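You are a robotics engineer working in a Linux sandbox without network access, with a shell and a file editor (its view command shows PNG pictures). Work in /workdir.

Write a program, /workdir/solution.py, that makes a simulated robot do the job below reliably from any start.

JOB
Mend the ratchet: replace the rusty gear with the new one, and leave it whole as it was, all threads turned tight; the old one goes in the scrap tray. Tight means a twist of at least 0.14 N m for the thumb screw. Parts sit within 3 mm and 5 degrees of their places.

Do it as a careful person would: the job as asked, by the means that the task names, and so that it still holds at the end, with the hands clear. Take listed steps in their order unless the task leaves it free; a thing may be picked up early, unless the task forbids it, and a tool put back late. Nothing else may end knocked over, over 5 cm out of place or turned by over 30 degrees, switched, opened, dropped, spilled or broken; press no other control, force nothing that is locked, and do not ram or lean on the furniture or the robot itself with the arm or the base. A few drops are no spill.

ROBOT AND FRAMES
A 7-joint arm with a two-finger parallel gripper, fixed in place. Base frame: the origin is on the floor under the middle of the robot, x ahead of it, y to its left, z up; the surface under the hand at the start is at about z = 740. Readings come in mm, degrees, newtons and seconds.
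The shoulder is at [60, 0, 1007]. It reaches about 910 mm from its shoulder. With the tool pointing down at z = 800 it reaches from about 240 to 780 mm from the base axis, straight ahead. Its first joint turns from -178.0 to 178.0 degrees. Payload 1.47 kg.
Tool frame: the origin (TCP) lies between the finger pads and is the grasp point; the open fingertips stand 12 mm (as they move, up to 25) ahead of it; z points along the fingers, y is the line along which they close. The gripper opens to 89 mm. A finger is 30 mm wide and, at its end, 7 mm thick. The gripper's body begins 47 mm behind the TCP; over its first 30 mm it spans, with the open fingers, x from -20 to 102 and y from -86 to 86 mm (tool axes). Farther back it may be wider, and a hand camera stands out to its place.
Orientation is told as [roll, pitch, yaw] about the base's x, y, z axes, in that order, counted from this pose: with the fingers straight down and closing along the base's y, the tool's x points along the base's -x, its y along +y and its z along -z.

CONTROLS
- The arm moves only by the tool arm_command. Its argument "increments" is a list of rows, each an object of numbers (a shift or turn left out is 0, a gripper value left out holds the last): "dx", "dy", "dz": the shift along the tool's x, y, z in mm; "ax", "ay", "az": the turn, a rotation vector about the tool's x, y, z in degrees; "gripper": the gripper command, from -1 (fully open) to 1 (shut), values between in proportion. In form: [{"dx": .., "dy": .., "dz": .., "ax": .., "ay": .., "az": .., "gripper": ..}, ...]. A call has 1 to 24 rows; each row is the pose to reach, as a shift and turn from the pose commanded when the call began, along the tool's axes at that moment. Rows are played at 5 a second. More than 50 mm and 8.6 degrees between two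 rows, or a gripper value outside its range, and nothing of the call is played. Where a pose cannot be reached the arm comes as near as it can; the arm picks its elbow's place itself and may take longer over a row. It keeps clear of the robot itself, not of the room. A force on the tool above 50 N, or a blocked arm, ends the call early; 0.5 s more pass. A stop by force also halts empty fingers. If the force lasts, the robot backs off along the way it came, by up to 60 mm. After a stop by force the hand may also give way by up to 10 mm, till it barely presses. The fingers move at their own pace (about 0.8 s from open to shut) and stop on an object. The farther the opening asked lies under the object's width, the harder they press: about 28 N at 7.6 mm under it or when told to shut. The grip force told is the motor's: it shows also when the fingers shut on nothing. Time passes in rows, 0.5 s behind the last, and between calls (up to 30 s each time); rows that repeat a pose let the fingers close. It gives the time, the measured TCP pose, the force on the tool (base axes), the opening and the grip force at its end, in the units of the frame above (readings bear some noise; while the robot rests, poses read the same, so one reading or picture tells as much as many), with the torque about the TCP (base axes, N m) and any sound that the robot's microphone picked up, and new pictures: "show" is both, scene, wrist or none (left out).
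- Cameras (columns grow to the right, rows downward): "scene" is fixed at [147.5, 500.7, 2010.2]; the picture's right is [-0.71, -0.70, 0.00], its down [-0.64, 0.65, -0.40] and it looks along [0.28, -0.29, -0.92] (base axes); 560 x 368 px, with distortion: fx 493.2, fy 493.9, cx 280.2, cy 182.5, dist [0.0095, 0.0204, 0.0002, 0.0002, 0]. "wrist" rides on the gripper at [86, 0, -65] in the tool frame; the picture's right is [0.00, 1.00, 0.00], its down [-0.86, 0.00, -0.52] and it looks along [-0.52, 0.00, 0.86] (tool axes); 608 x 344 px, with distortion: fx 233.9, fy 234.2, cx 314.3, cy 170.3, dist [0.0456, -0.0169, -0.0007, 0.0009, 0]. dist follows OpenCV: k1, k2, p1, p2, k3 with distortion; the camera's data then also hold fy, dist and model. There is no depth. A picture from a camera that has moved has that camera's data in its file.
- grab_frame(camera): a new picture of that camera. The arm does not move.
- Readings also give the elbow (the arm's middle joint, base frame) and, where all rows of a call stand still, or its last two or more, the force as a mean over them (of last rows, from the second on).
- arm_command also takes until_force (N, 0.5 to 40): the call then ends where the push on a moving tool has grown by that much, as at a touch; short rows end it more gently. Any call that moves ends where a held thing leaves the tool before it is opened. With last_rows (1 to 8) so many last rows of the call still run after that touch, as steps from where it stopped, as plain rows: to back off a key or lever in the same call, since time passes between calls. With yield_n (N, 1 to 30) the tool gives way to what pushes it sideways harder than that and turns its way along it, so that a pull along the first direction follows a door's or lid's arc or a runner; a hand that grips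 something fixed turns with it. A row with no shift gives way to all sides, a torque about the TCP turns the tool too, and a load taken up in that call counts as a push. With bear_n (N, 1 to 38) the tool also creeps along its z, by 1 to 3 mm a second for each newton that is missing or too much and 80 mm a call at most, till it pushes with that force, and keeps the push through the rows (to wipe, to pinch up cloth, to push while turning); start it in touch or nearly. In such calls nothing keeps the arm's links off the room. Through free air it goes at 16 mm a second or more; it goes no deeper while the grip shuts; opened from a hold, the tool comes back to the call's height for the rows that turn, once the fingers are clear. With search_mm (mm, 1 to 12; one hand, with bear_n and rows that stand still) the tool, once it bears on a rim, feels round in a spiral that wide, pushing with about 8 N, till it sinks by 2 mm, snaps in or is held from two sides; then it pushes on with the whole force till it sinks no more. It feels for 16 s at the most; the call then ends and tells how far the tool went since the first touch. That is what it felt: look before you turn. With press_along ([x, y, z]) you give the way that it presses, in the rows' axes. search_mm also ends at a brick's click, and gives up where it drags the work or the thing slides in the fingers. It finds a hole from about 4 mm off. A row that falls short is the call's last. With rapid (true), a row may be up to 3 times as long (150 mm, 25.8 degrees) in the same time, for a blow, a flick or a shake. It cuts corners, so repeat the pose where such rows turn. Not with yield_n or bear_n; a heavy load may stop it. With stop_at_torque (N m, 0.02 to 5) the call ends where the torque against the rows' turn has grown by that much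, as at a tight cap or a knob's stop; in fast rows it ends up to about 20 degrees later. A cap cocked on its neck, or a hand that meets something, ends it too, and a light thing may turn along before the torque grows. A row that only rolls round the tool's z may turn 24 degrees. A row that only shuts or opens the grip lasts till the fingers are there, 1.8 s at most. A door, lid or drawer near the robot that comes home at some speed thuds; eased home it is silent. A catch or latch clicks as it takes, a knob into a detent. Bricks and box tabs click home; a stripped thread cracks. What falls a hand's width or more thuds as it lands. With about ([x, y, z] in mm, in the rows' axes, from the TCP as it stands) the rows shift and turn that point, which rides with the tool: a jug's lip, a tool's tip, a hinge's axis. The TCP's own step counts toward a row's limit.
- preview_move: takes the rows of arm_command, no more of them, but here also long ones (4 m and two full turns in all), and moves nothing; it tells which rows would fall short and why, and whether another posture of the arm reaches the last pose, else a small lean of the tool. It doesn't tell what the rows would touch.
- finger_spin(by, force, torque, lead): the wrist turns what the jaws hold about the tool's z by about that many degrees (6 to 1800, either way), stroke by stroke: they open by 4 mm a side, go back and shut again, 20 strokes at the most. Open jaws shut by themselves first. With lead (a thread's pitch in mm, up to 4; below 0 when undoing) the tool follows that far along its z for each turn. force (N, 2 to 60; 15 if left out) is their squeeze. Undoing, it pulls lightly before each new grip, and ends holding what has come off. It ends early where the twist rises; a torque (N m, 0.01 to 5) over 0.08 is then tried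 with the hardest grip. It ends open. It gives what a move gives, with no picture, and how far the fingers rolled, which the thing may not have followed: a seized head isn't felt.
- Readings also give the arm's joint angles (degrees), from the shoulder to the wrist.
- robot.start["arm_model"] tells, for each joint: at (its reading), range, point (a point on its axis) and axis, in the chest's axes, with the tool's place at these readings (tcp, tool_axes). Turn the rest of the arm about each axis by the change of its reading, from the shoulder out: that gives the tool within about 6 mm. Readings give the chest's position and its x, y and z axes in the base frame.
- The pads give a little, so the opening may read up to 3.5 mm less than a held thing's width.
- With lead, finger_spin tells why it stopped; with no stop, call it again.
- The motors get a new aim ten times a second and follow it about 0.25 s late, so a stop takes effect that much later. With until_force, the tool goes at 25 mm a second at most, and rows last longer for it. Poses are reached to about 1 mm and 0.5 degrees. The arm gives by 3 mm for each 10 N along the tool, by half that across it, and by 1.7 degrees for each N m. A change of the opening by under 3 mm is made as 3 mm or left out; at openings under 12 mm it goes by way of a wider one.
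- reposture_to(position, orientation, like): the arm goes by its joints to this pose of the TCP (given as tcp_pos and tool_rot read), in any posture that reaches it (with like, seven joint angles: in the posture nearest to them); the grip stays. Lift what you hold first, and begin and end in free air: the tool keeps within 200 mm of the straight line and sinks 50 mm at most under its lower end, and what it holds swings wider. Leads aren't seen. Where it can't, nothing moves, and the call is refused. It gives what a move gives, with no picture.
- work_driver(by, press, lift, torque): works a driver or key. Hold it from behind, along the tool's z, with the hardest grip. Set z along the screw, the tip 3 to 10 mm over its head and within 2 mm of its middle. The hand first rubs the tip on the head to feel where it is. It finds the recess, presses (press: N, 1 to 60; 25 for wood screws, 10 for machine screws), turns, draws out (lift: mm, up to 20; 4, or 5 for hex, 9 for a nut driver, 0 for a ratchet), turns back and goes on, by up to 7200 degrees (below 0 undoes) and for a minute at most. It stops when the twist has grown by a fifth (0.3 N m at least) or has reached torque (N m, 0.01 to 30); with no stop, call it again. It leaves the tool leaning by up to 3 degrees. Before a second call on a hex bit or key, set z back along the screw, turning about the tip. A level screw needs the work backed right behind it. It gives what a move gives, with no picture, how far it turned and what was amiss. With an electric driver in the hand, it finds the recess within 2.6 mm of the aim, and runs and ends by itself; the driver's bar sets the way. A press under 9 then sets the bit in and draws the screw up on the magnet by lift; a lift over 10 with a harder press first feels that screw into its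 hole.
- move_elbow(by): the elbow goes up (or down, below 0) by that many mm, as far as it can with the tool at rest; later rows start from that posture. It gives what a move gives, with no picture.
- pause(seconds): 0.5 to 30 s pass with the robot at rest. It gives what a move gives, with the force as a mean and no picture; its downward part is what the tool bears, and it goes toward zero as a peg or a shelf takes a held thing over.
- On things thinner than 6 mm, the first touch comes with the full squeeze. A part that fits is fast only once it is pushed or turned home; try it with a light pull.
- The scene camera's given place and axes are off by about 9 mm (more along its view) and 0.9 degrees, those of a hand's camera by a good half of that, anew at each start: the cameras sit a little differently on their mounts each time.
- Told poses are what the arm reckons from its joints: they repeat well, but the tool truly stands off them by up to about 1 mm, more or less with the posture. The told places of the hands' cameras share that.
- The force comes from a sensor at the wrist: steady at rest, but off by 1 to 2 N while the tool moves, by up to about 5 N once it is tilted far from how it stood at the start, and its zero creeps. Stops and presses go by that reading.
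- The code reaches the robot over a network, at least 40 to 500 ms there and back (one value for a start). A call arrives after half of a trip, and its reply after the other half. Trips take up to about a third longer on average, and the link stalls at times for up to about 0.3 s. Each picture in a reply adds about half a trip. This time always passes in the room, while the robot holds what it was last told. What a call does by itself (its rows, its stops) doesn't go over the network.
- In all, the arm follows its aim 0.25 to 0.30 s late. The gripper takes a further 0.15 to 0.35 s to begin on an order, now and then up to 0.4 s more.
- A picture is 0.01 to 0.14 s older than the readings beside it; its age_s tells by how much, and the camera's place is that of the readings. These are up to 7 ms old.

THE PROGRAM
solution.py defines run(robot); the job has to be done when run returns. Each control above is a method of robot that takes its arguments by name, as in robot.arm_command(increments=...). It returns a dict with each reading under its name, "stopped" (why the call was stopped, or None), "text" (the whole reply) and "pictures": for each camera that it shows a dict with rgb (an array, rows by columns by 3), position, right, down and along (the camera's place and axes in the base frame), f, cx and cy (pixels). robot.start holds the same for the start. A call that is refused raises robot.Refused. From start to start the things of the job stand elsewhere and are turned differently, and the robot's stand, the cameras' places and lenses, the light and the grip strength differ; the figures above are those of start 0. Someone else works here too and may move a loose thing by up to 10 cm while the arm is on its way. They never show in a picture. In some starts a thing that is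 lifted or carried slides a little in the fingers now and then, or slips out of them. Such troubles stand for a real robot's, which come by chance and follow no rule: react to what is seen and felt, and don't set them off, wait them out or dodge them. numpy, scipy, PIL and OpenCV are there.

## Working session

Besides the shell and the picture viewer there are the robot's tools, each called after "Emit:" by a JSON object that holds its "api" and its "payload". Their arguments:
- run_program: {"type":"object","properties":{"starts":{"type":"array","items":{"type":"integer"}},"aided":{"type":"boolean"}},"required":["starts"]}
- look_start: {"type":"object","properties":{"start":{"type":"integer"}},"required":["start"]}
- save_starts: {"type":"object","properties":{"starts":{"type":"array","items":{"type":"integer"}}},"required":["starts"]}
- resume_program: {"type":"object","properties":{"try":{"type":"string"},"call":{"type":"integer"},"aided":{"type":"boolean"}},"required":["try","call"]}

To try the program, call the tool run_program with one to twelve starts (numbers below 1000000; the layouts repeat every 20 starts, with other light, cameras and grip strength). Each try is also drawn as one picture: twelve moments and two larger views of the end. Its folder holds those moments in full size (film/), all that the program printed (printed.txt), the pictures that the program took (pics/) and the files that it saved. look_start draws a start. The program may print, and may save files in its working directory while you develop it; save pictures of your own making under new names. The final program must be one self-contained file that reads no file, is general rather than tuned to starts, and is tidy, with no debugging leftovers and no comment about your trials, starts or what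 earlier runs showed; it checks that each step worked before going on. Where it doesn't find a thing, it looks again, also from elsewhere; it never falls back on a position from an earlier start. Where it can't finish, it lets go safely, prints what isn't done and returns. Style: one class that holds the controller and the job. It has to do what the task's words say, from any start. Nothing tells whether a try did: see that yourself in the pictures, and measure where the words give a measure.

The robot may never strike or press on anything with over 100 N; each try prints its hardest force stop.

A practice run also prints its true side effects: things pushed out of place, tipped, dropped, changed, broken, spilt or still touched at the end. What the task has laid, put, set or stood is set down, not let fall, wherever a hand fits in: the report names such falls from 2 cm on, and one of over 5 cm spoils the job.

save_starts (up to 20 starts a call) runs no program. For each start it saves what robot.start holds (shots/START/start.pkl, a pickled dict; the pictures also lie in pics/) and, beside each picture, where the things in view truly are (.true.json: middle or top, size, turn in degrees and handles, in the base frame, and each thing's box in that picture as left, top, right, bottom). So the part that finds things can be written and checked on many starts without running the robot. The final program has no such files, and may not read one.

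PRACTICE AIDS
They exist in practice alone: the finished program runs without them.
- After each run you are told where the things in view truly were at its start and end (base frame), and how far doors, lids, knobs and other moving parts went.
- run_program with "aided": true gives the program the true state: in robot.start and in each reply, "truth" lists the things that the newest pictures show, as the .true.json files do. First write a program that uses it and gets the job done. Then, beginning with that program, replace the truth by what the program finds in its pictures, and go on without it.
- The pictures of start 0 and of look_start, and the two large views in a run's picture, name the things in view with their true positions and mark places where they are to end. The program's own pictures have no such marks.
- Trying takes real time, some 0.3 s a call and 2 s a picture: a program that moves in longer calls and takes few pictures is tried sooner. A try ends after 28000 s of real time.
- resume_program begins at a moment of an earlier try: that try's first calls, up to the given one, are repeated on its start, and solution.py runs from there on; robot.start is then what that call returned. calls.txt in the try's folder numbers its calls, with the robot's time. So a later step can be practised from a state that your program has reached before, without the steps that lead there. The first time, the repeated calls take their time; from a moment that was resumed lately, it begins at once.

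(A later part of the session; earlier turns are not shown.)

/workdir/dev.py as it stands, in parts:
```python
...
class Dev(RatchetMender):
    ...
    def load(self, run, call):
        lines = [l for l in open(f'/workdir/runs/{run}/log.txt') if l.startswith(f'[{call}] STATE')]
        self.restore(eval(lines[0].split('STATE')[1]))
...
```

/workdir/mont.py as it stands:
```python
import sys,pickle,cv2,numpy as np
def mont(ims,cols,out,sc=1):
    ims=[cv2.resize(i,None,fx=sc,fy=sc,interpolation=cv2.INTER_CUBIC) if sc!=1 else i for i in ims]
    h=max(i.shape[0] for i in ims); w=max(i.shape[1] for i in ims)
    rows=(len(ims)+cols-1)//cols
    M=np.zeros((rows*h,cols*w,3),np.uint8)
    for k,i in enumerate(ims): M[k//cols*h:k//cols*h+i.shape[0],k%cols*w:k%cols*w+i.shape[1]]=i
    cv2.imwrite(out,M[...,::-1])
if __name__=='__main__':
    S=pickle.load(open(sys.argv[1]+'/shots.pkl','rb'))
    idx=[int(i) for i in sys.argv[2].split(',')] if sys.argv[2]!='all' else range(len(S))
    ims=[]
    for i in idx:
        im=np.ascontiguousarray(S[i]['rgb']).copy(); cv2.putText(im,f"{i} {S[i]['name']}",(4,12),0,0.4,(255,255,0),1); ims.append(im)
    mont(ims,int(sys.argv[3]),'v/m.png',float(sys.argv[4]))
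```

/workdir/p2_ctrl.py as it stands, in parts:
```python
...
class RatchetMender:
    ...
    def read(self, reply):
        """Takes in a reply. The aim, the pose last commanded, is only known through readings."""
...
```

Emit:
{"api": "run_program", "payload": {"starts": [40,41,42,46,49,51,56,59], "aided": true}}

```text
start 40: the program ran to its end; ended at 1293 s after 414 calls; force stops 0; side effects: none; picture: runs/018_start40/film.png
truly, at the start (base frame, mm): new gear middle [524.0, 116.0, 767.0], turned 5.0 degrees; cover plate middle [630.0, 183.0, 785.0], turned -90.0 degrees; thumb screw middle [630.0, 232.0, 791.0], turned -90.0 degrees; thumb screw middle [630.0, 138.0, 791.0], turned -90.0 degrees; rusty gear middle [630.0, 190.0, 786.0], turned -90.0 degrees; scrap tray top [462.0, 342.0, 744.0], turned 152.0 degrees; ratchet body middle [630.0, 17.0, 765.0], turned -90.0 degrees; ratchet leaflet middle [826.0, 39.0, 873.0], turned -92.0 degrees
truly, at the end (base frame, mm): new gear middle [631.0, 190.0, 786.0], turned -2.0 degrees; cover plate middle [631.0, 182.0, 785.0], turned -91.0 degrees; thumb screw middle [630.0, 232.0, 791.0], turned 63.0 degrees; thumb screw middle [630.0, 138.0, 791.0], turned 55.0 degrees; rusty gear middle [465.0, 338.0, 771.0], turned -90.0 degrees; scrap tray top [462.0, 342.0, 744.0], turned 152.0 degrees; ratchet body middle [630.0, 17.0, 765.0], turned -90.0 degrees; ratchet leaflet middle [826.0, 39.0, 873.0], turned -92.0 degrees; scrap tray middle [462.0, 342.0, 752.0], turned 152.0 degrees
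Trouble: the new gear doesn't go in.
Trouble: the new gear isn't in the fingers.
Trouble: the cover's holes aren't over the threads.
The ratchet is mended.

start 41: the program ran to its end; ended at 621 s after 102 calls; force stops 0; side effects: none; picture: runs/018_start41/film.png
truly, at the start (base frame, mm): new gear middle [484.0, 71.0, 767.0], turned 70.0 degrees; cover plate middle [680.0, -67.0, 785.0], turned -90.0 degrees; thumb screw middle [680.0, -18.0, 791.0], turned -90.0 degrees; thumb screw middle [680.0, -112.0, 791.0], turned -90.0 degrees; rusty gear middle [680.0, -60.0, 786.0], turned -90.0 degrees; scrap tray top [730.0, 140.0, 744.0], turned -90.0 degrees; ratchet body middle [680.0, -233.0, 765.0], turned -90.0 degrees
truly, at the end (base frame, mm): new gear middle [484.0, 71.0, 767.0], turned 70.0 degrees; cover plate middle [680.0, -67.0, 785.0], turned -90.0 degrees; thumb screw middle [679.0, -18.0, 791.0], turned -90.0 degrees; thumb screw middle [680.0, -112.0, 797.0], turned 8.0 degrees; rusty gear middle [680.0, -60.0, 786.0], turned -90.0 degrees; scrap tray top [730.0, 140.0, 744.0], turned -90.0 degrees; ratchet body middle [680.0, -233.0, 765.0], turned -90.0 degrees; ratchet leaflet middle [872.0, -170.0, 873.0], turned -91.0 degrees; scrap tray middle [730.0, 140.0, 752.0], turned -90.0 degrees
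Trouble: the inner thumb screw doesn't come out.
Trouble: the inner thumb screw isn't where it was seen.
Trouble: the inner thumb screw isn't where it was seen.
Trouble: the inner thumb screw isn't where it was seen.
Not done: taking out the inner thumb screw; taking out the outer thumb screw; taking off the cover; putting the rusty gear in the scrap tray; fitting the new gear; putting the cover on; putting in the inner thumb screw; putting in the outer thumb screw; tightening the outer thumb screw; tightening the inner thumb screw.

start 42: the program ran to its end; ended at 1100 s after 313 calls; force stops 0; side effects: none; picture: runs/018_start42/film.png
truly, at the start (base frame, mm): new gear middle [469.0, 134.0, 767.0], turned -24.0 degrees; cover plate middle [680.0, 33.0, 785.0], turned -90.0 degrees; thumb screw middle [680.0, 82.0, 791.0], turned -90.0 degrees; thumb screw middle [680.0, -12.0, 791.0], turned -90.0 degrees; rusty gear middle [680.0, 40.0, 786.0], turned -90.0 degrees; scrap tray top [692.0, 228.0, 744.0], turned -64.0 degrees
truly, at the end (base frame, mm): new gear middle [681.0, 40.0, 786.0], turned 4.0 degrees; cover plate middle [680.0, 33.0, 785.0], turned -90.0 degrees; thumb screw middle [681.0, 82.0, 791.0], turned 69.0 degrees; thumb screw middle [680.0, -12.0, 791.0], turned 66.0 degrees; rusty gear middle [697.0, 206.0, 771.0], turned -90.0 degrees; scrap tray top [692.0, 228.0, 744.0], turned -64.0 degrees; ratchet body middle [680.0, -134.0, 765.0], turned -90.0 degrees; ratchet leaflet middle [884.0, -133.0, 873.0], turned -86.0 degrees; scrap tray middle [692.0, 228.0, 752.0], turned -64.0 degrees
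The ratchet is mended.

start 46: the program ran to its end; ended at 631 s after 183 calls; force stops 0; side effects: none; picture: runs/018_start46/film.png
truly, at the start (base frame, mm): new gear middle [519.0, 190.0, 767.0], turned 131.0 degrees; cover plate middle [630.0, 33.0, 785.0], turned -90.0 degrees; thumb screw middle [630.0, 82.0, 791.0], turned -90.0 degrees; thumb screw middle [630.0, -12.0, 791.0], turned -90.0 degrees; rusty gear middle [630.0, 40.0, 786.0], turned -90.0 degrees; scrap tray top [680.0, 240.0, 744.0], turned -90.0 degrees; scrap tray middle [680.0, 240.0, 752.0], turned -90.0 degrees; yellow t-shirt middle [673.0, 480.0, 772.0], its own corners (two of the hem, then the upper outer ends) [[594.0, 475.0, 741.0], [666.0, 484.0, 741.0], [722.0, 381.0, 741.0], [618.0, 556.0, 741.0]], the middle of its top edge [756.0, 457.0, 745.0], 20% lying open
truly, at the end (base frame, mm): new gear middle [519.0, 190.0, 767.0], turned 131.0 degrees; cover plate middle [628.0, 33.0, 785.0], turned -95.0 degrees; thumb screw middle [516.0, -125.0, 768.0], turned 90.0 degrees; thumb screw middle [515.0, -185.0, 768.0], turned 90.0 degrees; rusty gear middle [629.0, 41.0, 786.0], turned -90.0 degrees; scrap tray top [680.0, 240.0, 744.0], turned -90.0 degrees; scrap tray middle [680.0, 240.0, 752.0], turned -90.0 degrees; ratchet body middle [630.0, -133.0, 765.0], turned -90.0 degrees; ratchet leaflet middle [876.0, -54.0, 873.0], turned -91.0 degrees; yellow t-shirt middle [673.0, 480.0, 772.0], its own corners (two of the hem, then the upper outer ends) [[594.0, 475.0, 741.0], [666.0, 484.0, 741.0], [722.0, 381.0, 741.0], [618.0, 556.0, 741.0]], the middle of its top edge [756.0, 457.0, 745.0], 20% lying open
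Trouble: the cover isn't in the fingers.
Trouble: the cover can't be found.
Trouble: the cover can't be found.
Trouble: the cover can't be found.
Not done: taking off the cover; putting the rusty gear in the scrap tray; fitting the new gear; putting the cover on; putting in the inner thumb screw; putting in the outer thumb screw; tightening the outer thumb screw; tightening the inner thumb screw.

start 49: the program ran to its end; ended at 1198 s after 313 calls; force stops 0; side effects: none; picture: runs/018_start49/film.png
truly, at the start (base frame, mm): new gear middle [507.0, 171.0, 767.0], turned 15.0 degrees; cover plate middle [630.0, 83.0, 785.0], turned -90.0 degrees; thumb screw middle [630.0, 132.0, 791.0], turned -90.0 degrees; thumb screw middle [630.0, 38.0, 791.0], turned -90.0 degrees; rusty gear middle [630.0, 90.0, 786.0], turned -90.0 degrees; scrap tray top [626.0, 225.0, 744.0], turned 5.0 degrees; scrap tray middle [626.0, 225.0, 752.0], turned 5.0 degrees; ratchet body middle [630.0, -83.0, 765.0], turned -90.0 degrees
truly, at the end (base frame, mm): new gear middle [630.0, 90.0, 786.0], turned 0.0 degrees; cover plate middle [630.0, 83.0, 785.0], turned -90.0 degrees; thumb screw middle [630.0, 132.0, 791.0], turned 68.0 degrees; thumb screw middle [630.0, 38.0, 791.0], turned 34.0 degrees; rusty gear middle [626.0, 226.0, 771.0], turned -90.0 degrees; scrap tray top [626.0, 225.0, 744.0], turned 5.0 degrees; ratchet body middle [630.0, -83.0, 765.0], turned -90.0 degrees; ratchet leaflet middle [860.0, 29.0, 873.0], turned -94.0 degrees; scrap tray middle [626.0, 225.0, 752.0], turned 5.0 degrees
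The ratchet is mended.

start 51: the program ran to its end; ended at 903 s after 300 calls; force stops 0; side effects: none; picture: runs/018_start51/film.png
truly, at the start (base frame, mm): new gear middle [497.0, 44.0, 767.0], turned -33.0 degrees; cover plate middle [630.0, -18.0, 785.0], turned -90.0 degrees; thumb screw middle [630.0, 32.0, 791.0], turned -90.0 degrees; thumb screw middle [630.0, -62.0, 791.0], turned -90.0 degrees; rusty gear middle [630.0, -10.0, 786.0], turned -90.0 degrees; scrap tray top [680.0, 190.0, 744.0], turned -90.0 degrees; ratchet body middle [630.0, -183.0, 765.0], turned -90.0 degrees
truly, at the end (base frame, mm): new gear middle [630.0, -10.0, 786.0], turned 0.0 degrees; cover plate middle [629.0, -17.0, 785.0], turned -90.0 degrees; thumb screw middle [515.0, -175.0, 768.0], turned -125.0 degrees; thumb screw middle [602.0, -170.0, 772.0], turned -45.0 degrees; rusty gear middle [680.0, 189.0, 771.0], turned -90.0 degrees; scrap tray top [680.0, 190.0, 744.0], turned -90.0 degrees; ratchet body middle [630.0, -183.0, 765.0], turned -90.0 degrees; ratchet leaflet middle [854.0, -152.0, 873.0], turned -94.0 degrees; scrap tray middle [680.0, 190.0, 752.0], turned -90.0 degrees
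Trouble: the inner thumb screw isn't in the fingers.
Trouble: the inner thumb screw can't be found.
Trouble: the inner thumb screw can't be found.
Trouble: the inner thumb screw isn't where it was seen.
Not done: putting in the inner thumb screw; putting in the outer thumb screw; tightening the outer thumb screw; tightening the inner thumb screw.

start 56: the program ran to its end; ended at 1144 s after 301 calls; force stops 0; side effects: none; picture: runs/018_start56/film.png
truly, at the start (base frame, mm): new gear middle [729.0, 158.0, 767.0], turned -12.0 degrees; cover plate middle [630.0, 83.0, 785.0], turned -90.0 degrees; thumb screw middle [630.0, 132.0, 791.0], turned -90.0 degrees; thumb screw middle [630.0, 38.0, 791.0], turned -90.0 degrees; rusty gear middle [630.0, 90.0, 786.0], turned -90.0 degrees; scrap tray top [637.0, 273.0, 744.0], turned -178.0 degrees; ratchet body middle [630.0, -83.0, 765.0], turned -90.0 degrees
truly, at the end (base frame, mm): new gear middle [629.0, 90.0, 786.0], turned 0.0 degrees; cover plate middle [630.0, 82.0, 785.0], turned -90.0 degrees; thumb screw middle [629.0, 132.0, 791.0], turned 64.0 degrees; thumb screw middle [629.0, 38.0, 791.0], turned -90.0 degrees; rusty gear middle [637.0, 269.0, 771.0], turned -90.0 degrees; scrap tray top [637.0, 273.0, 744.0], turned -178.0 degrees; ratchet body middle [630.0, -84.0, 765.0], turned -90.0 degrees; ratchet leaflet middle [882.0, 113.0, 873.0], turned -90.0 degrees; scrap tray middle [637.0, 273.0, 752.0], turned -178.0 degrees
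The ratchet is mended.

start 59: the program ran to its end; ended at 1336 s after 313 calls; force stops 0; side effects: none; picture: runs/018_start59/film.png
truly, at the start (base frame, mm): new gear middle [426.0, -314.0, 767.0], turned 145.0 degrees; cover plate middle [504.0, -458.0, 785.0], turned -135.0 degrees; thumb screw middle [539.0, -423.0, 791.0], turned -135.0 degrees; thumb screw middle [472.0, -489.0, 791.0], turned -135.0 degrees; rusty gear middle [509.0, -453.0, 786.0], turned -135.0 degrees; scrap tray top [640.0, -339.0, 744.0], turned 83.0 degrees
truly, at the end (base frame, mm): new gear middle [509.0, -452.0, 786.0], turned 135.0 degrees; cover plate middle [504.0, -457.0, 785.0], turned -135.0 degrees; thumb screw middle [538.0, -422.0, 791.0], turned -133.0 degrees; thumb screw middle [472.0, -489.0, 791.0], turned 142.0 degrees; rusty gear middle [639.0, -342.0, 771.0], turned -135.0 degrees; scrap tray top [640.0, -339.0, 744.0], turned 83.0 degrees; ratchet body middle [386.0, -575.0, 765.0], turned -135.0 degrees; ratchet leaflet middle [556.0, -733.0, 873.0], turned -138.0 degrees; scrap tray middle [640.0, -339.0, 752.0], turned 83.0 degrees
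The ratchet is mended.
```

```bash
cd /workdir && cat > lg.sh <<'E'
grep -v STATE runs/$1/log.txt | awk -v a=${2:-0} -v b=${3:-9999} '{n=$1; gsub(/[^0-9]/,"",n); if (n+0>=a && n+0<=b) print}' | sed -e "s/finger_spin 0 {'force': 15, /SPIN /" -e 's/arm_command/A/' -e 's/the twist at the wrist rose to the torque asked for/TWIST/' -e "s/, 'lead': -*1.0//" -e "s/, 'torque': 0.2//" -e 's/it has come off its thread and is still held/OFF/' -e 's/fingers rolled/r/' -e "s/'until_force'/uf/" -e 's/ ([0-9]*s)//' -e 's/   TRUTH/T/' -e 's/thumb screw/scr/' -e 's/\.0\b//g' | grep -v "  before" | cut -c1-${4:-210}
E
sh lg.sh 018_start41 30 100 | grep -E "SPIN|^\[" ; for s in 40 42 46 49 51 56 59; do echo == $s; sh lg.sh 018_start$s | grep -E "SPIN 'by': -|TROUBLE|SLID|searched|cover off|left the" | sed -e 's/ t[0-9.]* \[.* e[0-9]* / /' | tr '\n' ';' | sed -e 's/  */ /g' -e "s/SPIN 'by': //g" -e 's/strokes: /s/g'; echo; done
```

```text
[35] in hand the inner scr [ -0.96   0.34 -49.44  -0.12   0.66   0.  ] 0.85
[35] T scr [([680, -18, 791], -90, 0), ([680, -112, 791], -90, 0)]
    #40 SPIN 'by': -1800} t125 [679.6, -111.8, 826.5] [0.4, -0.7, -9.6] F[0, -0.4, -0.1] T0 w31.4/0 j32.3,-166.4 e1188 r: -980 strokes: 6
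[41] T scr [([680, -18, 791], -90, 0), ([680, -112, 794], 170, 0)]
    #46 SPIN 'by': -1800} t203.8 [680.1, -111.8, 826.1] [0.4, 0.5, -19.7] F[-0.1, -0.3, -0.1] T0.01 w31.1/0 j28.5,-158.3 e1188 r: -890 strokes: 6
[47] T scr [([680, -18, 791], -90, 0), ([680, -112, 796], -19, 0)]
    #52 SPIN 'by': -400} t259.9 [679.7, -111.5, 824.7] [0, 0, 139.8] F[0.1, -0.5, -0.1] T0.01 w31.1/0 j-9.4,25.8 e1199 r: -400 strokes: 4
[53] T scr [([680, -18, 791], -90, 0), ([680, -112, 797], -17, 0)]
    #55 SPIN 'by': -400} t305.2 [679.8, -112.5, 825] [0.2, 0.1, -61.5] F[0.2, -0.4, 0] T0.02 w31.1/0.2 j20.5,-119.8 e1194 r: -400 strokes: 6
[56] T scr [([680, -18, 791], -90, 0), ([680, -112, 797], 129, 0)]
    #58 SPIN 'by': -400} t340.7 [679.4, -111.2, 825.5] [-0.2, -0.1, -20.9] F[0.1, -0.3, -0.1] T0.03 w31.1/0.1 j27.6,-156.8 e1190 r: -400 strokes: 3
[59] T scr [([680, -18, 791], -90, 0), ([680, -112, 797], 167, 0)]
    #64 SPIN 'by': -400} t396.4 [679.9, -111.7, 824.1] [-0.2, -0.4, -41.7] F[-0.2, -0.5, -0.1] T0.01 w31.1/0 j23.6,-137.5 e1193 r: -400 strokes: 6
[65] T scr [([680, -18, 791], -90, 0), ([680, -112, 797], -24, 0)]
    #68 SPIN 'by': -400} t450.2 [679.3, -111.3, 823.8] [-0.1, 0, 177] F[0.1, -0.4, -0.1] T0.02 w31.1/0.1 j-2.7,-8.5 e1200 r: -400 strokes: 4
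[69] T scr [([679, -18, 791], -90, 0), ([680, -112, 797], 8, 0)]
    #74 SPIN 'by': -400} t499.4 [679.7, -111.3, 824.6] [0.1, 0.1, -144.5] F[-0.3, -0.3, -0.4] T0.03 w31.1/0.1 j4.5,-43.7 e1200 r: -400 strokes: 5
[75] T scr [([679, -18, 791], -90, 0), ([680, -112, 797], 8, 0)]
    #77 SPIN 'by': -400} t545 [679.9, -111.4, 823.6] [0, -0.1, 152.6] F[-0.1, 0.1, -0.5] T0.03 w31.1/0.2 j-7.2,14 e1198 r: -156 strokes: 6 stopped: it turns too hard, or the strokes slip, at about 0.27 N m
[78] T scr [([679, -18, 791], -90, 0), ([680, -112, 797], 4, 0)]
    #80 SPIN 'by': -400} t592.1 [679.7, -111.5, 824.8] [0.1, -0.2, -169.1] F[0.1, -0.3, -0.2] T0.03 w31.1/0.1 j0,-21 e1199 r: -400 strokes: 5
[81] T scr [([679, -18, 791], -90, 0), ([680, -112, 797], 8, 0)]
[81] TROUBLE take_out the inner scr doesn't come out
[86] in hand the inner scr [  0.31   0.07 -47.57   0.17   8.82  -0.  ] 0.49
[86] T scr [([679, -18, 791], -90, 0), ([680, -112, 797], 8, 0)]
[86] TROUBLE take_out the inner scr isn't where it was seen
[91] in hand the inner scr [ -1.37   0.29 -47.38  -0.27   2.58   0.  ] 0.28
[91] T scr [([679, -18, 791], -90, 0), ([680, -112, 797], 8, 0)]
[91] TROUBLE take_out the inner scr isn't where it was seen
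[99] in hand the inner scr [  0.4   -0.15 -46.31   0.2    1.48  -0.  ] 0.26
[99] T scr [([679, -18, 791], -90, 0), ([680, -112, 797], 8, 0)]
[99] TROUBLE take_out the inner scr isn't where it was seen
== 40
 #37 -1800} r: -1010 s6; #43 -1800} r: -900 s6; #46 -400} r: -360 s3 stopped: OFF; #73 -1800} r: -1020 s6; #79 -1800} r: -890 s6; #83 -400} r: -360 s3 stopped: OFF;[114] SLID [ 0.63 -0.13 -0.05 -0.1 -2.06 0.13];[168] SLID [-8. 0.13 8.08 0.02 30.56 -0.66];[168] searched [630.65 198.77 27.06];[172] SLID [-1.47 0.11 1.64 0.01 2.08 0.39];[172] searched [628.91 193.77 26.86];[174] TROUBLE fit_new_gear the new gear doesn't go in;[178] SLID [-3.54 -0.25 -8.81 -0.03 -0.29 0.15];[184] searched [522.99 107.74 3.12];[191] searched [521.53 105.98 3.04]; #215 A 4 {} stopped in row 4: the held thing left the tool; the commanded pose is now the measured one;[215] TROUBLE fit_new_gear the new gear isn't in the fingers;[234] SLID [-0.42 -0.04 -4.86 0.09 0.79 0.21];[240] searched [630.57 191.59 19.16];[275] cover off by [1.11 0.17 1.48 0.17];[275] TROUBLE fit_cover the cover's holes aren't over the threads;[300] cover off by [1.09 0.23 1.12 0.23];[312] SLID [-0.1 0.11 -3.03 -0.06 0.17 -0. ];
== 42
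 #39 -1800} r: -990 s6; #45 -1800} r: -900 s6; #49 -400} r: -360 s3 stopped: OFF; #75 -1800} r: -1000 s6; #78 -1800} r: -890 s6; #81 -400} r: -360 s3 stopped: OFF;[115] SLID [-0.84 0.01 -1.41 -0.1 4.22 0.37];[171] SLID [-2.45 0.05 0.81 -0.12 10.72 -0.34];[171] searched [679.62 42.24 25.1 ];[175] SLID [-8.91 -1.26 -4.69 0.02 17.44 -0.68];[175] searched [679.35 45.69 19.16];[203] cover off by [0.55 0.66 0.31 0.66];
== 46
 #38 -1800} r: -1000 s6; #41 -1800} r: -900 s6; #47 -400} r: -360 s3 stopped: OFF; #70 -1800} r: -1010 s6; #76 -1800} r: -890 s6; #82 -400} r: -360 s3 stopped: OFF; #112 A 2 {} stopped in row 2: the held thing left the tool; the commanded pose is now the measured one;[112] TROUBLE take_cover_off the cover isn't in the fingers;[140] TROUBLE take_cover_off the cover can't be found;[161] TROUBLE take_cover_off the cover can't be found;[182] TROUBLE take_cover_off the cover can't be found;
== 49
 #39 -1800} r: -1000 s6; #45 -1800} r: -900 s6; #48 -400} r: -400 s4; #51 -400} r: -400 s7; #54 -400} r: -310 s6 stopped: it turns too hard, or the strokes slip, at about 0.28 N m; #60 -400} r: -230 s5 stopped: OFF; #89 -1800} r: -1010 s6; #95 -1800} r: -900 s6; #98 -400} r: -360 s3 stopped: OFF;[212] cover off by [ 0.18 0.42 -0.18 0.42];
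== 51
 #38 -1800} r: -990 s6; #41 -1800} r: -900 s6; #44 -400} r: -360 s3 stopped: OFF; #73 -1800} r: -1000 s6; #76 -1800} r: -900 s6; #79 -400} r: -400 s4; #85 -400} r: -382 s6 stopped: OFF;[91] SLID [ 0.36 0.12 -1.74 -0.02 0.51 -0. ];[197] cover off by [-0.13 -0.05 -1.11 -0.05]; #208 A 10 {} stopped in row 8: the held thing left the tool; the commanded pose is now the measured one;[208] TROUBLE start_screw the inner scr isn't in the fingers;[241] TROUBLE start_screw the inner scr can't be found;[268] TROUBLE start_screw the inner scr can't be found;[297] TROUBLE start_screw the inner scr isn't where it was seen;
== 56
 #39 -1800} r: -1000 s6; #45 -1800} r: -900 s6; #48 -400} r: -400 s4; #51 -400} r: -400 s6 stopped: OFF; #73 -1800} r: -1010 s6; #76 -1800} r: -900 s6; #79 -400} r: -360 s3 stopped: OFF;[190] cover off by [0.63 0.15 0.53 0.15];
== 59
 #40 -1800} r: -980 s6; #45 -1800} r: -900 s6; #51 -400} r: -400 s4; #54 -400} r: -204 s6 stopped: it turns too hard, or the strokes slip, at about 0.24 N m; #60 -400} r: -400 s5; #64 -400} r: -400 s4 stopped: OFF; #89 -1800} r: -990 s6; #93 -1800} r: -900 s6; #96 -400} r: -400 s4; #99 -400} r: -400 s6 stopped: OFF;[210] cover off by [0.6 0.63 0.71 0.51];
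```

```bash
cd /workdir && sh lg.sh 018_start40 150 222 190 | sed -e 's/ F\[/ F[/' -e 's/ T-*0[.0-9]* / /' -e 's/ j[-0-9.,]* e[0-9]*//' | grep -v -E "^    #(19[2-9]|20[0-9]) "
```

```text
    #150 A 2 {} t559 [525.2, 117.5, 836.2] [0.2, 0, 95.8] F[-0.2, 0, 0.4] w36/0
    #151 A 3 {uf: 6} t561.4 [525.1, 117.1, 800.6] [-0.2, -0.2, 95.3] F[-0.3, 0.1, 0.4] w36/0.1
    #152 A 2 {uf: 6} t562.6 [525.2, 117.2, 800.8] [-0.3, -0.2, 95.3] F[-0.3, 0.2, 0.4] w36/0.1
    #153 A 2 {uf: 6} t563.7 [524.4, 117.7, 800.7] [0, 0.4, 95.8] F[-0.2, 0, 0.3] w36/0.1
    #154 A 2 {uf: 6} t564.9 [524.5, 117.6, 800.7] [0.2, -0.1, 95.8] F[-0.1, 0.2, 0] w36/0
[155] in hand the new gear [ -0.05   0.41 -61.27   0.18  -1.12  -0.17] 0.87
[155] T new gear [([524, 116, 767], 5, 0)]
    #156 A 1 {} t566.8 [524.4, 117.5, 800.8] [0.2, -0.1, 95.8] F[-0.3, -0.1, 0.3] w18.8/27.4
[157] in hand the new gear [  0.26   0.37 -61.14   0.16  -1.26  -0.18] 0.88
[157] T new gear [([525, 116, 767], 6, 0)]
    #158 A 6 {uf: 12} t569.1 [524.8, 117.6, 825.7] [0.2, 0, 95.8] F[-0.1, 0.2, -3.2] w18.8/27.7
    #159 A 4 {} t570.7 [524.5, 117.5, 881] [0.2, 0, 95.8] F[-0.2, 0.3, -3.2] w18.8/28.2
    #160 A 7 {} t572.9 [630.1, 190.7, 880.7] [0, -0.3, 90.3] F[-0.2, 0.1, -3.2] w18.8/27.4
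[161] in hand the new gear [  0.26   0.37 -61.14   0.16  -1.26  -0.18] 0.99
[161] T new gear [([630, 189, 848], 0, 0)]
    #162 A 3 {} t574.5 [630.3, 190.2, 846.4] [0.1, -0.3, 90.3] F[-0.1, 0.2, -3.2] w18.8/28.6
[163] in hand the new gear [  0.26   0.37 -61.14   0.16  -1.26  -0.18] 0.97
[163] T new gear [([631, 189, 813], 0, 0)]
    #164 A 2 {uf: 4} t576.1 [630.3, 191.1, 841.8] [0.2, 0.4, 90.3] F[-0.1, 0.1, -3.1] w18.8/28.2
    #165 A 2 {uf: 4} t577.3 [630.3, 191.1, 842] [0, -0.3, 90.3] F[-0.1, 0, -2.9] w18.8/27.7
    #166 A 15 {uf: 4} t579.2 [630, 190.8, 836.3] [0, -0.3, 90.3] F[-0.1, 0.1, -2.9] w18.8/27.6 stopped in row 6: TOUCH
[166] lowered [630.   190.89  35.6 ] 19
[166] T new gear [([630, 190, 803], 0, 0)]
    #167 A 3 {'bear_n': 8, 'search_mm': 2} t597.5 [630.4, 190.5, 819.4] [-0.3, -0.4, 89.4] F[3.1, 4.1, 3.8] w18.8/27.7 the tool went since the first touch: [0.1, -0.4,
[168] in hand the new gear [ -7.74   0.5  -53.06   0.19  29.3   -0.84] 0.84
[168] T new gear [([631, 189, 787], -1, 0)]
[168] SLID [-8.    0.13  8.08  0.02 30.56 -0.66]
[168] searched [630.65 198.77  27.06]
[168] T new gear [([631, 189, 787], -1, 0)]
    #169 A 5 {uf: 4} t599.3 [629.1, 192.1, 820.2] [-0.1, 7.8, 90.6] F[0.4, -1.8, -0.2] w18.8/27.9 stopped in row 3: TOUCH
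    #170 A 13 {uf: 4} t600.8 [628.8, 195.9, 819.5] [-0.3, 11.8, 90.6] F[0.6, -1.2, -1.5] w18.8/27.9 stopped in row 4: TOUCH
[170] lowered [629.24 192.67  26.42] 19
[170] T new gear [([629, 191, 787], 1, 1)]
    #171 A 3 {'bear_n': 8, 'search_mm': 4} t618.2 [628.2, 195.9, 818.4] [-0.6, 12.5, 94.4] F[-2.4, -7.8, 9.9] w18.8/27.7 the tool went since the first touch: [-1, 0.
[172] in hand the new gear [ -9.21   0.61 -51.42   0.2   31.38  -0.45] 0.81
[172] T new gear [([629, 190, 787], 4, 0)]
[172] SLID [-1.47  0.11  1.64  0.01  2.08  0.39]
[172] searched [628.91 193.77  26.86]
[172] T new gear [([629, 190, 787], 4, 0)]
    #173 A 4 {uf: 4} t619.8 [627.9, 197.9, 818.1] [-0.7, 15.9, 93.8] F[1.9, 0, -1.5] w18.8/27.8 stopped in row 2: TOUCH
    #174 A 11 {uf: 4} t621.3 [628.4, 199.8, 818.4] [-0.3, 18.2, 93.3] F[0.5, -0.1, -2] w18.8/28 stopped in row 3: TOUCH
[174] lowered [629.32 192.57  27.11] 19
[174] T new gear [([629, 191, 787], 3, 3)]
[174] TROUBLE fit_new_gear the new gear doesn't go in
    #175 A 6 {uf: 12} t623.2 [628.6, 199.7, 842.4] [0, 18.8, 93.4] F[-0.3, 0.1, -3.2] w18.8/27.9
    #176 A 2 {} t624.4 [627.6, 211.5, 867.4] [0.5, 33.2, 93.8] F[-0.4, -0.1, -3.4] w18.8/27.2
    #177 A 7 {} t626.6 [522.8, 137.6, 867.8] [0.3, 33, 93.8] F[-0.2, 0.3, -3.2] w18.8/28.3
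[178] in hand the new gear [-12.75   0.36 -60.23   0.17  31.09  -0.3 ] 0.81
[178] T new gear [([524, 121, 840], 3, 17)]
[178] SLID [-3.54 -0.25 -8.81 -0.03 -0.29  0.15]
    #179 A 3 {} t628.3 [523.9, 138.3, 825.8] [0.3, 32.2, 93.6] F[-0.3, 0.4, -3] w18.8/28
[180] in hand the new gear [-12.75   0.36 -60.23   0.17  31.09  -0.3 ] 1.03
[180] T new gear [([525, 122, 798], 3, 16)]
    #181 A 2 {uf: 4} t629.8 [523.8, 138.8, 820] [0.3, 32.2, 93.7] F[-0.5, 0.1, -3.1] w18.8/27.5
    #182 A 15 {uf: 4} t633.1 [523.8, 138.9, 800.3] [0.3, 32.2, 93.7] F[-0.4, 0.4, -2.6] w18.8/27.7 stopped in row 13: TOUCH
[182] lowered [524.85 117.67   2.96] 0
[182] T new gear [([525, 123, 772], 3, 16)]
    #183 A 3 {'bear_n': 8, 'search_mm': 2} t641.1 [522, 129.3, 800.2] [1.4, 32.1, 96.4] F[1.1, 0.5, 5.8] w18.8/28.4 the tool went since the first touch: [-2.5, -9.6, 0]
[184] in hand the new gear [-12.75   0.36 -60.23   0.17  31.09  -0.3 ] 0.86
[184] T new gear [([523, 113, 772], 5, 16)]
[184] searched [522.99 107.74   3.12]
[184] T new gear [([523, 113, 772], 5, 16)]
    #185 A 2 {uf: 4} t643.3 [522.1, 138.7, 816.4] [0.8, 32.2, 93.9] F[-0.4, 0.2, -3.2] w18.8/28.3
    #186 A 2 {uf: 4} t644.5 [523.1, 138.9, 818.5] [0.8, 32.2, 93.9] F[-0.3, 0.3, -3.2] w18.8/28.1
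    #187 A 2 {uf: 4} t645.6 [523.1, 138.8, 819.4] [0.5, 32.6, 93.8] F[-0.3, 0.1, -3.1] w18.8/27.4
    #188 A 2 {uf: 4} t646.8 [523.9, 139.1, 819.4] [0, 32.2, 93.5] F[-0.3, 0.1, -3.2] w18.8/27.5
    #189 A 15 {uf: 4} t650.1 [523.5, 138.1, 800] [0.1, 32.2, 93.5] F[-0.7, 0.4, -1.8] w18.8/28.4 stopped in row 13: TOUCH
[189] lowered [524.68 116.88   2.66] 0
[189] T new gear [([524, 122, 772], 3, 16)]
    #190 A 3 {'bear_n': 8, 'search_mm': 4} t656.7 [520.6, 127.6, 800.3] [1.7, 32.5, 97.1] F[2.8, 0, 6] w18.8/27.8 the tool went since the first touch: [-3.5, -10.6, 
[191] in hand the new gear [-12.75   0.36 -60.23   0.17  31.09  -0.3 ] 0.85
[191] T new gear [([522, 111, 772], 6, 16)]
[191] searched [521.53 105.98   3.04]
[191] T new gear [([522, 111, 772], 6, 16)]
[195] lowered [524.1  117.05   2.66] 0
[195] T new gear [([524, 122, 772], 3, 16)]
[202] body [630.14 190.66 270.18] 0.98
[204] spot the new gear [525.25 118.35 272.67] 0.91
[204] T new gear [([525, 117, 768], 3, 0)]
    #210 A 2 {uf: 6} t683.7 [525.1, 119.2, 800.3] [0, 0, 92.6] F[-0.3, 0.1, 0.5] w35.6/0.1
[211] in hand the new gear [  0.41  -0.04 -60.87  -0.12  -0.76   0.14] 0.89
[211] T new gear [([525, 117, 768], 3, 0)]
    #212 A 1 {} t685.4 [525, 119.2, 800.3] [0, 0, 93.1] F[-0.6, 0.2, 0.4] w18.8/28.4
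[213] in hand the new gear [  0.47   0.25 -60.9   -0.13  -0.92   0.02] 0.93
[213] T new gear [([525, 117, 767], 3, 0)]
    #214 A 6 {uf: 12} t687.7 [525.2, 118.7, 826.3] [0, 0, 92.6] F[-0.5, 0.2, -3.2] w18.8/27.8
    #215 A 4 {} t689.2 [524.6, 118.6, 881.1] [-0.1, 0, 92.6] F[-0.6, 0.3, 0] w0/22.9 stopped in row 4: the held thing left the tool; the commanded pose is now the measur
[215] TROUBLE fit_new_gear the new gear isn't in the fingers
[216] T new gear [([512, 119, 767], 3, 0)]
    #217 pause 0 {'seconds': 8} t698.3 [524.6, 118.6, 881] [0, 0, 92.6] F[-0.6, 0.2, 0.1] w0/22.2
[218] T new gear [([512, 119, 767], 3, 0)]
    #219 A 5 {} t700.6 [629.6, 205.7, 854.4] [-0.1, -0.2, 90.1] F[-0.5, 0.2, 0.4] w88.8/0.1
[220] body [629.92 190.43 270.2 ] 0.97
    #221 A 5 {} t702.7 [524.5, 132.8, 854.9] [0.1, 0, 90.1] F[-0.4, 0.3, 0.1] w88.8/0.1
[222] spot the new gear [522.24 119.84 267.23] 0.16
[222]   or 0.75 [512.61 119.94   3.03] 0.9
[222] T new gear [([512, 119, 767], 3, 0)]
[222] T new gear [([512, 119, 767], 3, 0)]
```

```bash
cd /workdir && sh lg.sh 018_start42 158 178 170 | sed -e 's/ T-*0[.0-9]* / /' -e 's/ j[-0-9.,]* e[0-9]*//'; echo; sh lg.sh 018_start46 108 122 170 | grep -v '^    #11[6-9]'; echo; sh lg.sh 018_start51 204 214 170; for s in 40 42 49 56 59; do grep -A1 -E "^\[[0-9]*\] TWIST" runs/018_start$s/log.txt >/dev/null; python3 - <<E
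import re
L=open('runs/018_start$s/log.txt').read()
L=L[L.index('TWIST 1')-20:]
print($s,re.findall(r'TWIST \d ([-\d.]+) ([-\d.]+)',L),[m[-1] for m in [re.findall(r'\], ([-\d.]+), \d+\)',l) for l in L.split('\n') if 'TRUTH thumb' in l]])
E
done
```

```text
[158] in hand the new gear [ -0.11  -0.28 -60.53  -0.14  -0.03   0.56] 0.93
[158] T new gear [([469, 134, 767], -24, 0)]
    #159 A 1 {} t553.6 [469.4, 134, 800.4] [-0.1, 0, 66] F[0, 0, -0.2] w18.8/23.7
[160] in hand the new gear [ -0.26   0.01 -60.5   -0.2    0.02   0.36] 0.92
[160] T new gear [([469, 134, 768], -24, 0)]
    #161 A 6 {uf: 12} t555.6 [470, 134.4, 825.5] [0, 0.1, 66] F[-0.1, -0.2, -3.2] w18.8/23.7
    #162 A 4 {} t557 [469.4, 134.1, 880.9] [0, 0.1, 66] F[-0.1, -0.1, -3.6] w18.8/24.1
    #163 A 11 {} t559.9 [680.1, 40.5, 879.6] [0, -0.4, 90.2] F[-0.1, 0, -3.2] w18.8/24
[164] in hand the new gear [ -0.26   0.01 -60.5   -0.2    0.02   0.36] 1.08
[164] T new gear [([680, 40, 847], 0, 1)]
    #165 A 3 {} t561.2 [680.1, 40.5, 846.7] [0.1, 0.1, 90.1] F[-0.1, 0.1, -3.2] w18.8/23.7
[166] in hand the new gear [ -0.26   0.01 -60.5   -0.2    0.02   0.36] 1.04
[166] T new gear [([680, 40, 814], 0, 0)]
    #167 A 2 {uf: 4} t562.4 [680.3, 40.5, 841.4] [0.1, 0.1, 90.1] F[0, -0.1, -3.2] w18.8/23.7
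    #168 A 2 {uf: 4} t563.5 [679.4, 40.3, 841.4] [0.2, 0.1, 90.1] F[0, -0.1, -3.3] w18.8/24
    #169 A 14 {uf: 4} t566.4 [679.2, 40.1, 824.9] [-0.2, -0.4, 90.1] F[-0.2, 0, -2.1] w18.8/24 stopped in row 12: TOUCH
[169] lowered [679.41  40.27  24.3 ] 19
[169] T new gear [([680, 40, 787], 0, 1)]
    #170 A 3 {'bear_n': 8, 'search_mm': 2} t583.6 [679, 39.5, 824.7] [-0.6, -0.3, 89.4] F[2.6, 1.4, 2] w18.8/23.6 the tool went since the first tou
[171] in hand the new gear [ -2.71   0.06 -59.69  -0.32  10.74   0.02] 0.7
[171] T new gear [([679, 39, 787], -1, 0)]
[171] SLID [-2.45  0.05  0.81 -0.12 10.72 -0.34]
[171] searched [679.62  42.24  25.1 ]
[171] T new gear [([679, 39, 787], -1, 0)]
    #172 A 3 {uf: 4} t585.1 [678, 43.2, 825.4] [-0.4, 4.6, 90.9] F[1.9, 0.3, -3.8] w18.8/24.4 stopped in row 2: TOUCH
    #173 A 8 {uf: 4} t586.5 [678.3, 44.9, 825.9] [-0.1, 6.4, 90.6] F[2, 3.4, -1.3] w18.8/23.8 stopped in row 4: TOUCH
[173] lowered [678.5   40.39  26.24] 19
[173] T new gear [([679, 41, 788], 1, 4)]
    #174 A 3 {'bear_n': 8, 'search_mm': 4} t603.7 [682, 43.9, 824.5] [1.5, 7.8, 94.4] F[-10.6, -3.1, 8.1] w18.8/24 the tool went since the first to
[175] in hand the new gear [-11.62  -1.2  -64.38  -0.29  28.18  -0.67] 0.82
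[175] T new gear [([682, 40, 787], 4, 1)]
[175] SLID [-8.91 -1.26 -4.69  0.02 17.44 -0.68]
[175] searched [679.35  45.69  19.16]
[175] T new gear [([682, 40, 787], 4, 1)]
    #176 A 1 {} t606.3 [681.4, 43.8, 824.7] [1.5, 7.8, 94.4] F[0.2, 0.1, 0.1] w36.4/0.1
    #177 A 2 {} t607.3 [686, 50.8, 856] [0.9, 7.8, 94.3] F[0.1, 0.1, 0.2] w36.4/0
    #178 A 3 {} t608.6 [682, 61.5, 853.8] [-0.5, -0.3, 90.1] F[0.1, 0, 0] w88.8/0.2

[108] in hand the cover [ -0.1    0.73 -30.85  -0.08  -0.45  -0.08] 0.69
[108] T cover plate [([630, 33, 785], -90, 0)]
    #109 A 1 {} t490.8 [630, 41.2, 808.9] [-0.1, 0.1, 90.3] F[-0.4, 0.3, -0.4] T0.01 w39.9/28.3 j2.9,95.2 e1234
[110] in hand the cover [  0.18   0.31 -30.77  -0.06  -0.5    0.18] 0.59
[110] T cover plate [([629, 33, 785], -90, 0)]
    #111 A 6 {uf: 12} t492.9 [629.7, 41.4, 834.2] [-0.1, 0, 90.3] F[-0.4, 0.3, -2.3] T-0.01 w39.9/27.3 j2.8,95 e1242
    #112 A 2 {} t494.1 [629.8, 41.5, 850.2] [0.3, 0.2, 90.4] F[-0.5, 0.3, -0.5] T0 w29.7/0.2 j2.8,95 e1245 stopped in row 2: the held thing left the tool; the commanded p
[112] TROUBLE take_cover_off the cover isn't in the fingers
[113] T cover plate [([628, 33, 785], -95, 0)]
    #114 pause 0 {'seconds': 8} t503 [629.9, 41.4, 850.2] [0.3, 0.2, 90.3] F[-0.4, 0.2, -0.2] T0 w0/23.3 j2.8,95 e1245
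    #115 A 1 {} t504.5 [629.9, 41.4, 850.2] [0.3, 0.2, 90.3] F[-0.4, 0.2, -0.3] T0 w38.1/0.1 j2.8,95 e1245
[117] T cover plate [([628, 33, 785], -95, 0)]
[120] clutter 8.1661215
[120] clutter 6.0208826
[120] clutter 9.651941
    #121 A 12 {} t513.2 [629, 56.8, 855.1] [0.1, 0.3, 90.3] F[-0.3, 0.3, -0.3] T0 w88.9/0.1 j1.9,96.3 e1247
[122] spot the cover [630.96  44.19 274.57] 0.24
[122]   or 0.46 [628.7   75.96 261.74] 0.32
[122] T cover plate [([628, 33, 785], -95, 0)]

    #204 A 1 {} t749 [514.8, -235.9, 798.8] [-0.2, 0.1, 90.2] F[-0.2, 0.5, 0.2] T0.01 w20.9/22.6 j-5.6,60.1 e1260
[205] in hand the inner scr [ -1.11  -0.37 -50.88  -0.23   0.44   0.14] 0.53
[205] T scr [([515, -175, 768], -125, 0), ([515, -236, 768], 89, 0)]
    #206 A 6 {uf: 12} t751.9 [514.6, -236.1, 823.4] [0.3, 0.1, 89.7] F[-0.1, 0.3, -0.4] T0 w20.9/22.6 j-6.1,61.1 e1266
    #207 A 4 {} t753.9 [514.2, -235.9, 870.5] [-0.2, 0.1, 89.6] F[0.1, 0.2, -0.2] T0 w20.9/22.8 j-6.6,61.4 e1278
    #208 A 10 {} t756.5 [615.6, -83.6, 870.6] [-0.2, 0.2, 89.6] F[-0.1, 0.3, 0.1] T0.01 w0/18.4 j1.6,82.5 e1256 stopped in row 8: the held thing left the tool; the comman
[208] TROUBLE start_screw the inner scr isn't in the fingers
[209] T scr [([515, -175, 768], -125, 0), ([602, -170, 772], -45, 180)]
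    #210 pause 0 {'seconds': 8} t766.1 [615.3, -83.3, 870.6] [-0.3, 0.1, 89.6] F[0.1, 0.3, 0.2] T0 w0/18.3 j1.6,82.4 e1257
[211] T scr [([515, -175, 768], -125, 0), ([602, -170, 772], -45, 180)]
    #212 A 2 {} t768.2 [615.8, -68.7, 855.3] [0, 0.1, 90.1] F[0.3, 0.6, 0.2] T0 w80/0 j1.9,83.7 e1253
[213] spot the inner scr [616.22 -80.92 270.06] 0.5
[213]   or 0.52 [ 661.87 -155.6    -2.97] 0.2
[213] T scr [([515, -175, 768], -125, 0), ([602, -170, 772], -45, 180)]
    #214 A 2 {} t770.3 [615.6, -68.5, 920.2] [-0.1, 0.1, 89.9] F[0, 0.4, -0.2] T0 w88.7/0 j1.6,83.5 e1266
40 [('89.0', '0.14'), ('87.1', '0.18'), ('85.6', '0.13'), ('84.2', '0.15'), ('82.5', '0.13'), ('81.1', '0.14'), ('79.7', '0.13')] ['57.0', '57.0', '57.0', '56.0', '56.0', '55.0', '55.0']
42 [('88.5', '0.17'), ('87.0', '0.14'), ('85.3', '0.12'), ('83.7', '0.13'), ('82.2', '0.11'), ('80.6', '0.11'), ('79.5', '0.13')] ['67.0', '67.0', '67.0', '66.0', '66.0', '66.0', '66.0']
49 [('88.8', '0.09'), ('87.5', '0.14'), ('85.6', '0.09'), ('84.2', '0.08'), ('82.4', '0.11'), ('81.1', '0.14'), ('79.9', '0.11')] ['36.0', '35.0', '35.0', '35.0', '34.0', '34.0', '34.0']
56 [('88.8', '0.13'), ('87.1', '0.1'), ('85.4', '0.06'), ('83.8', '0.03'), ('82.5', '0.07'), ('81.0', '0.09'), ('79.6', '0.08')] ['-90.0', '-90.0', '-90.0', '-90.0', '-90.0', '-90.0', '-90.0']
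59 [('43.5', '0.11'), ('42.1', '0.12'), ('40.5', '0.15'), ('38.9', '0.14'), ('37.2', '0.13'), ('35.9', '0.15'), ('34.5', '0.13')] ['143.0', '143.0', '143.0', '143.0', '142.0', '142.0', '142.0']
```

```bash
cd /workdir && python3 - <<'E'
import pickle
from mont import mont
import cv2, numpy as np
ims=[]
for run,lo,n in (('018_start51',208,7),('018_start46',112,4),('018_start41',78,1)):
    S=[d for d in pickle.load(open(f'runs/{run}/shots.pkl','rb')) if int(d['name'].split()[0])>=lo][:n]
    for d in S:
        im=np.ascontiguousarray(d['rgb']).copy(); cv2.putText(im,run[-2:]+' '+d['name'],(4,12),0,0.4,(255,255,0),1); ims.append(im)
mont(ims,3,'v/m.png')
E
```

```text
(no output)
```

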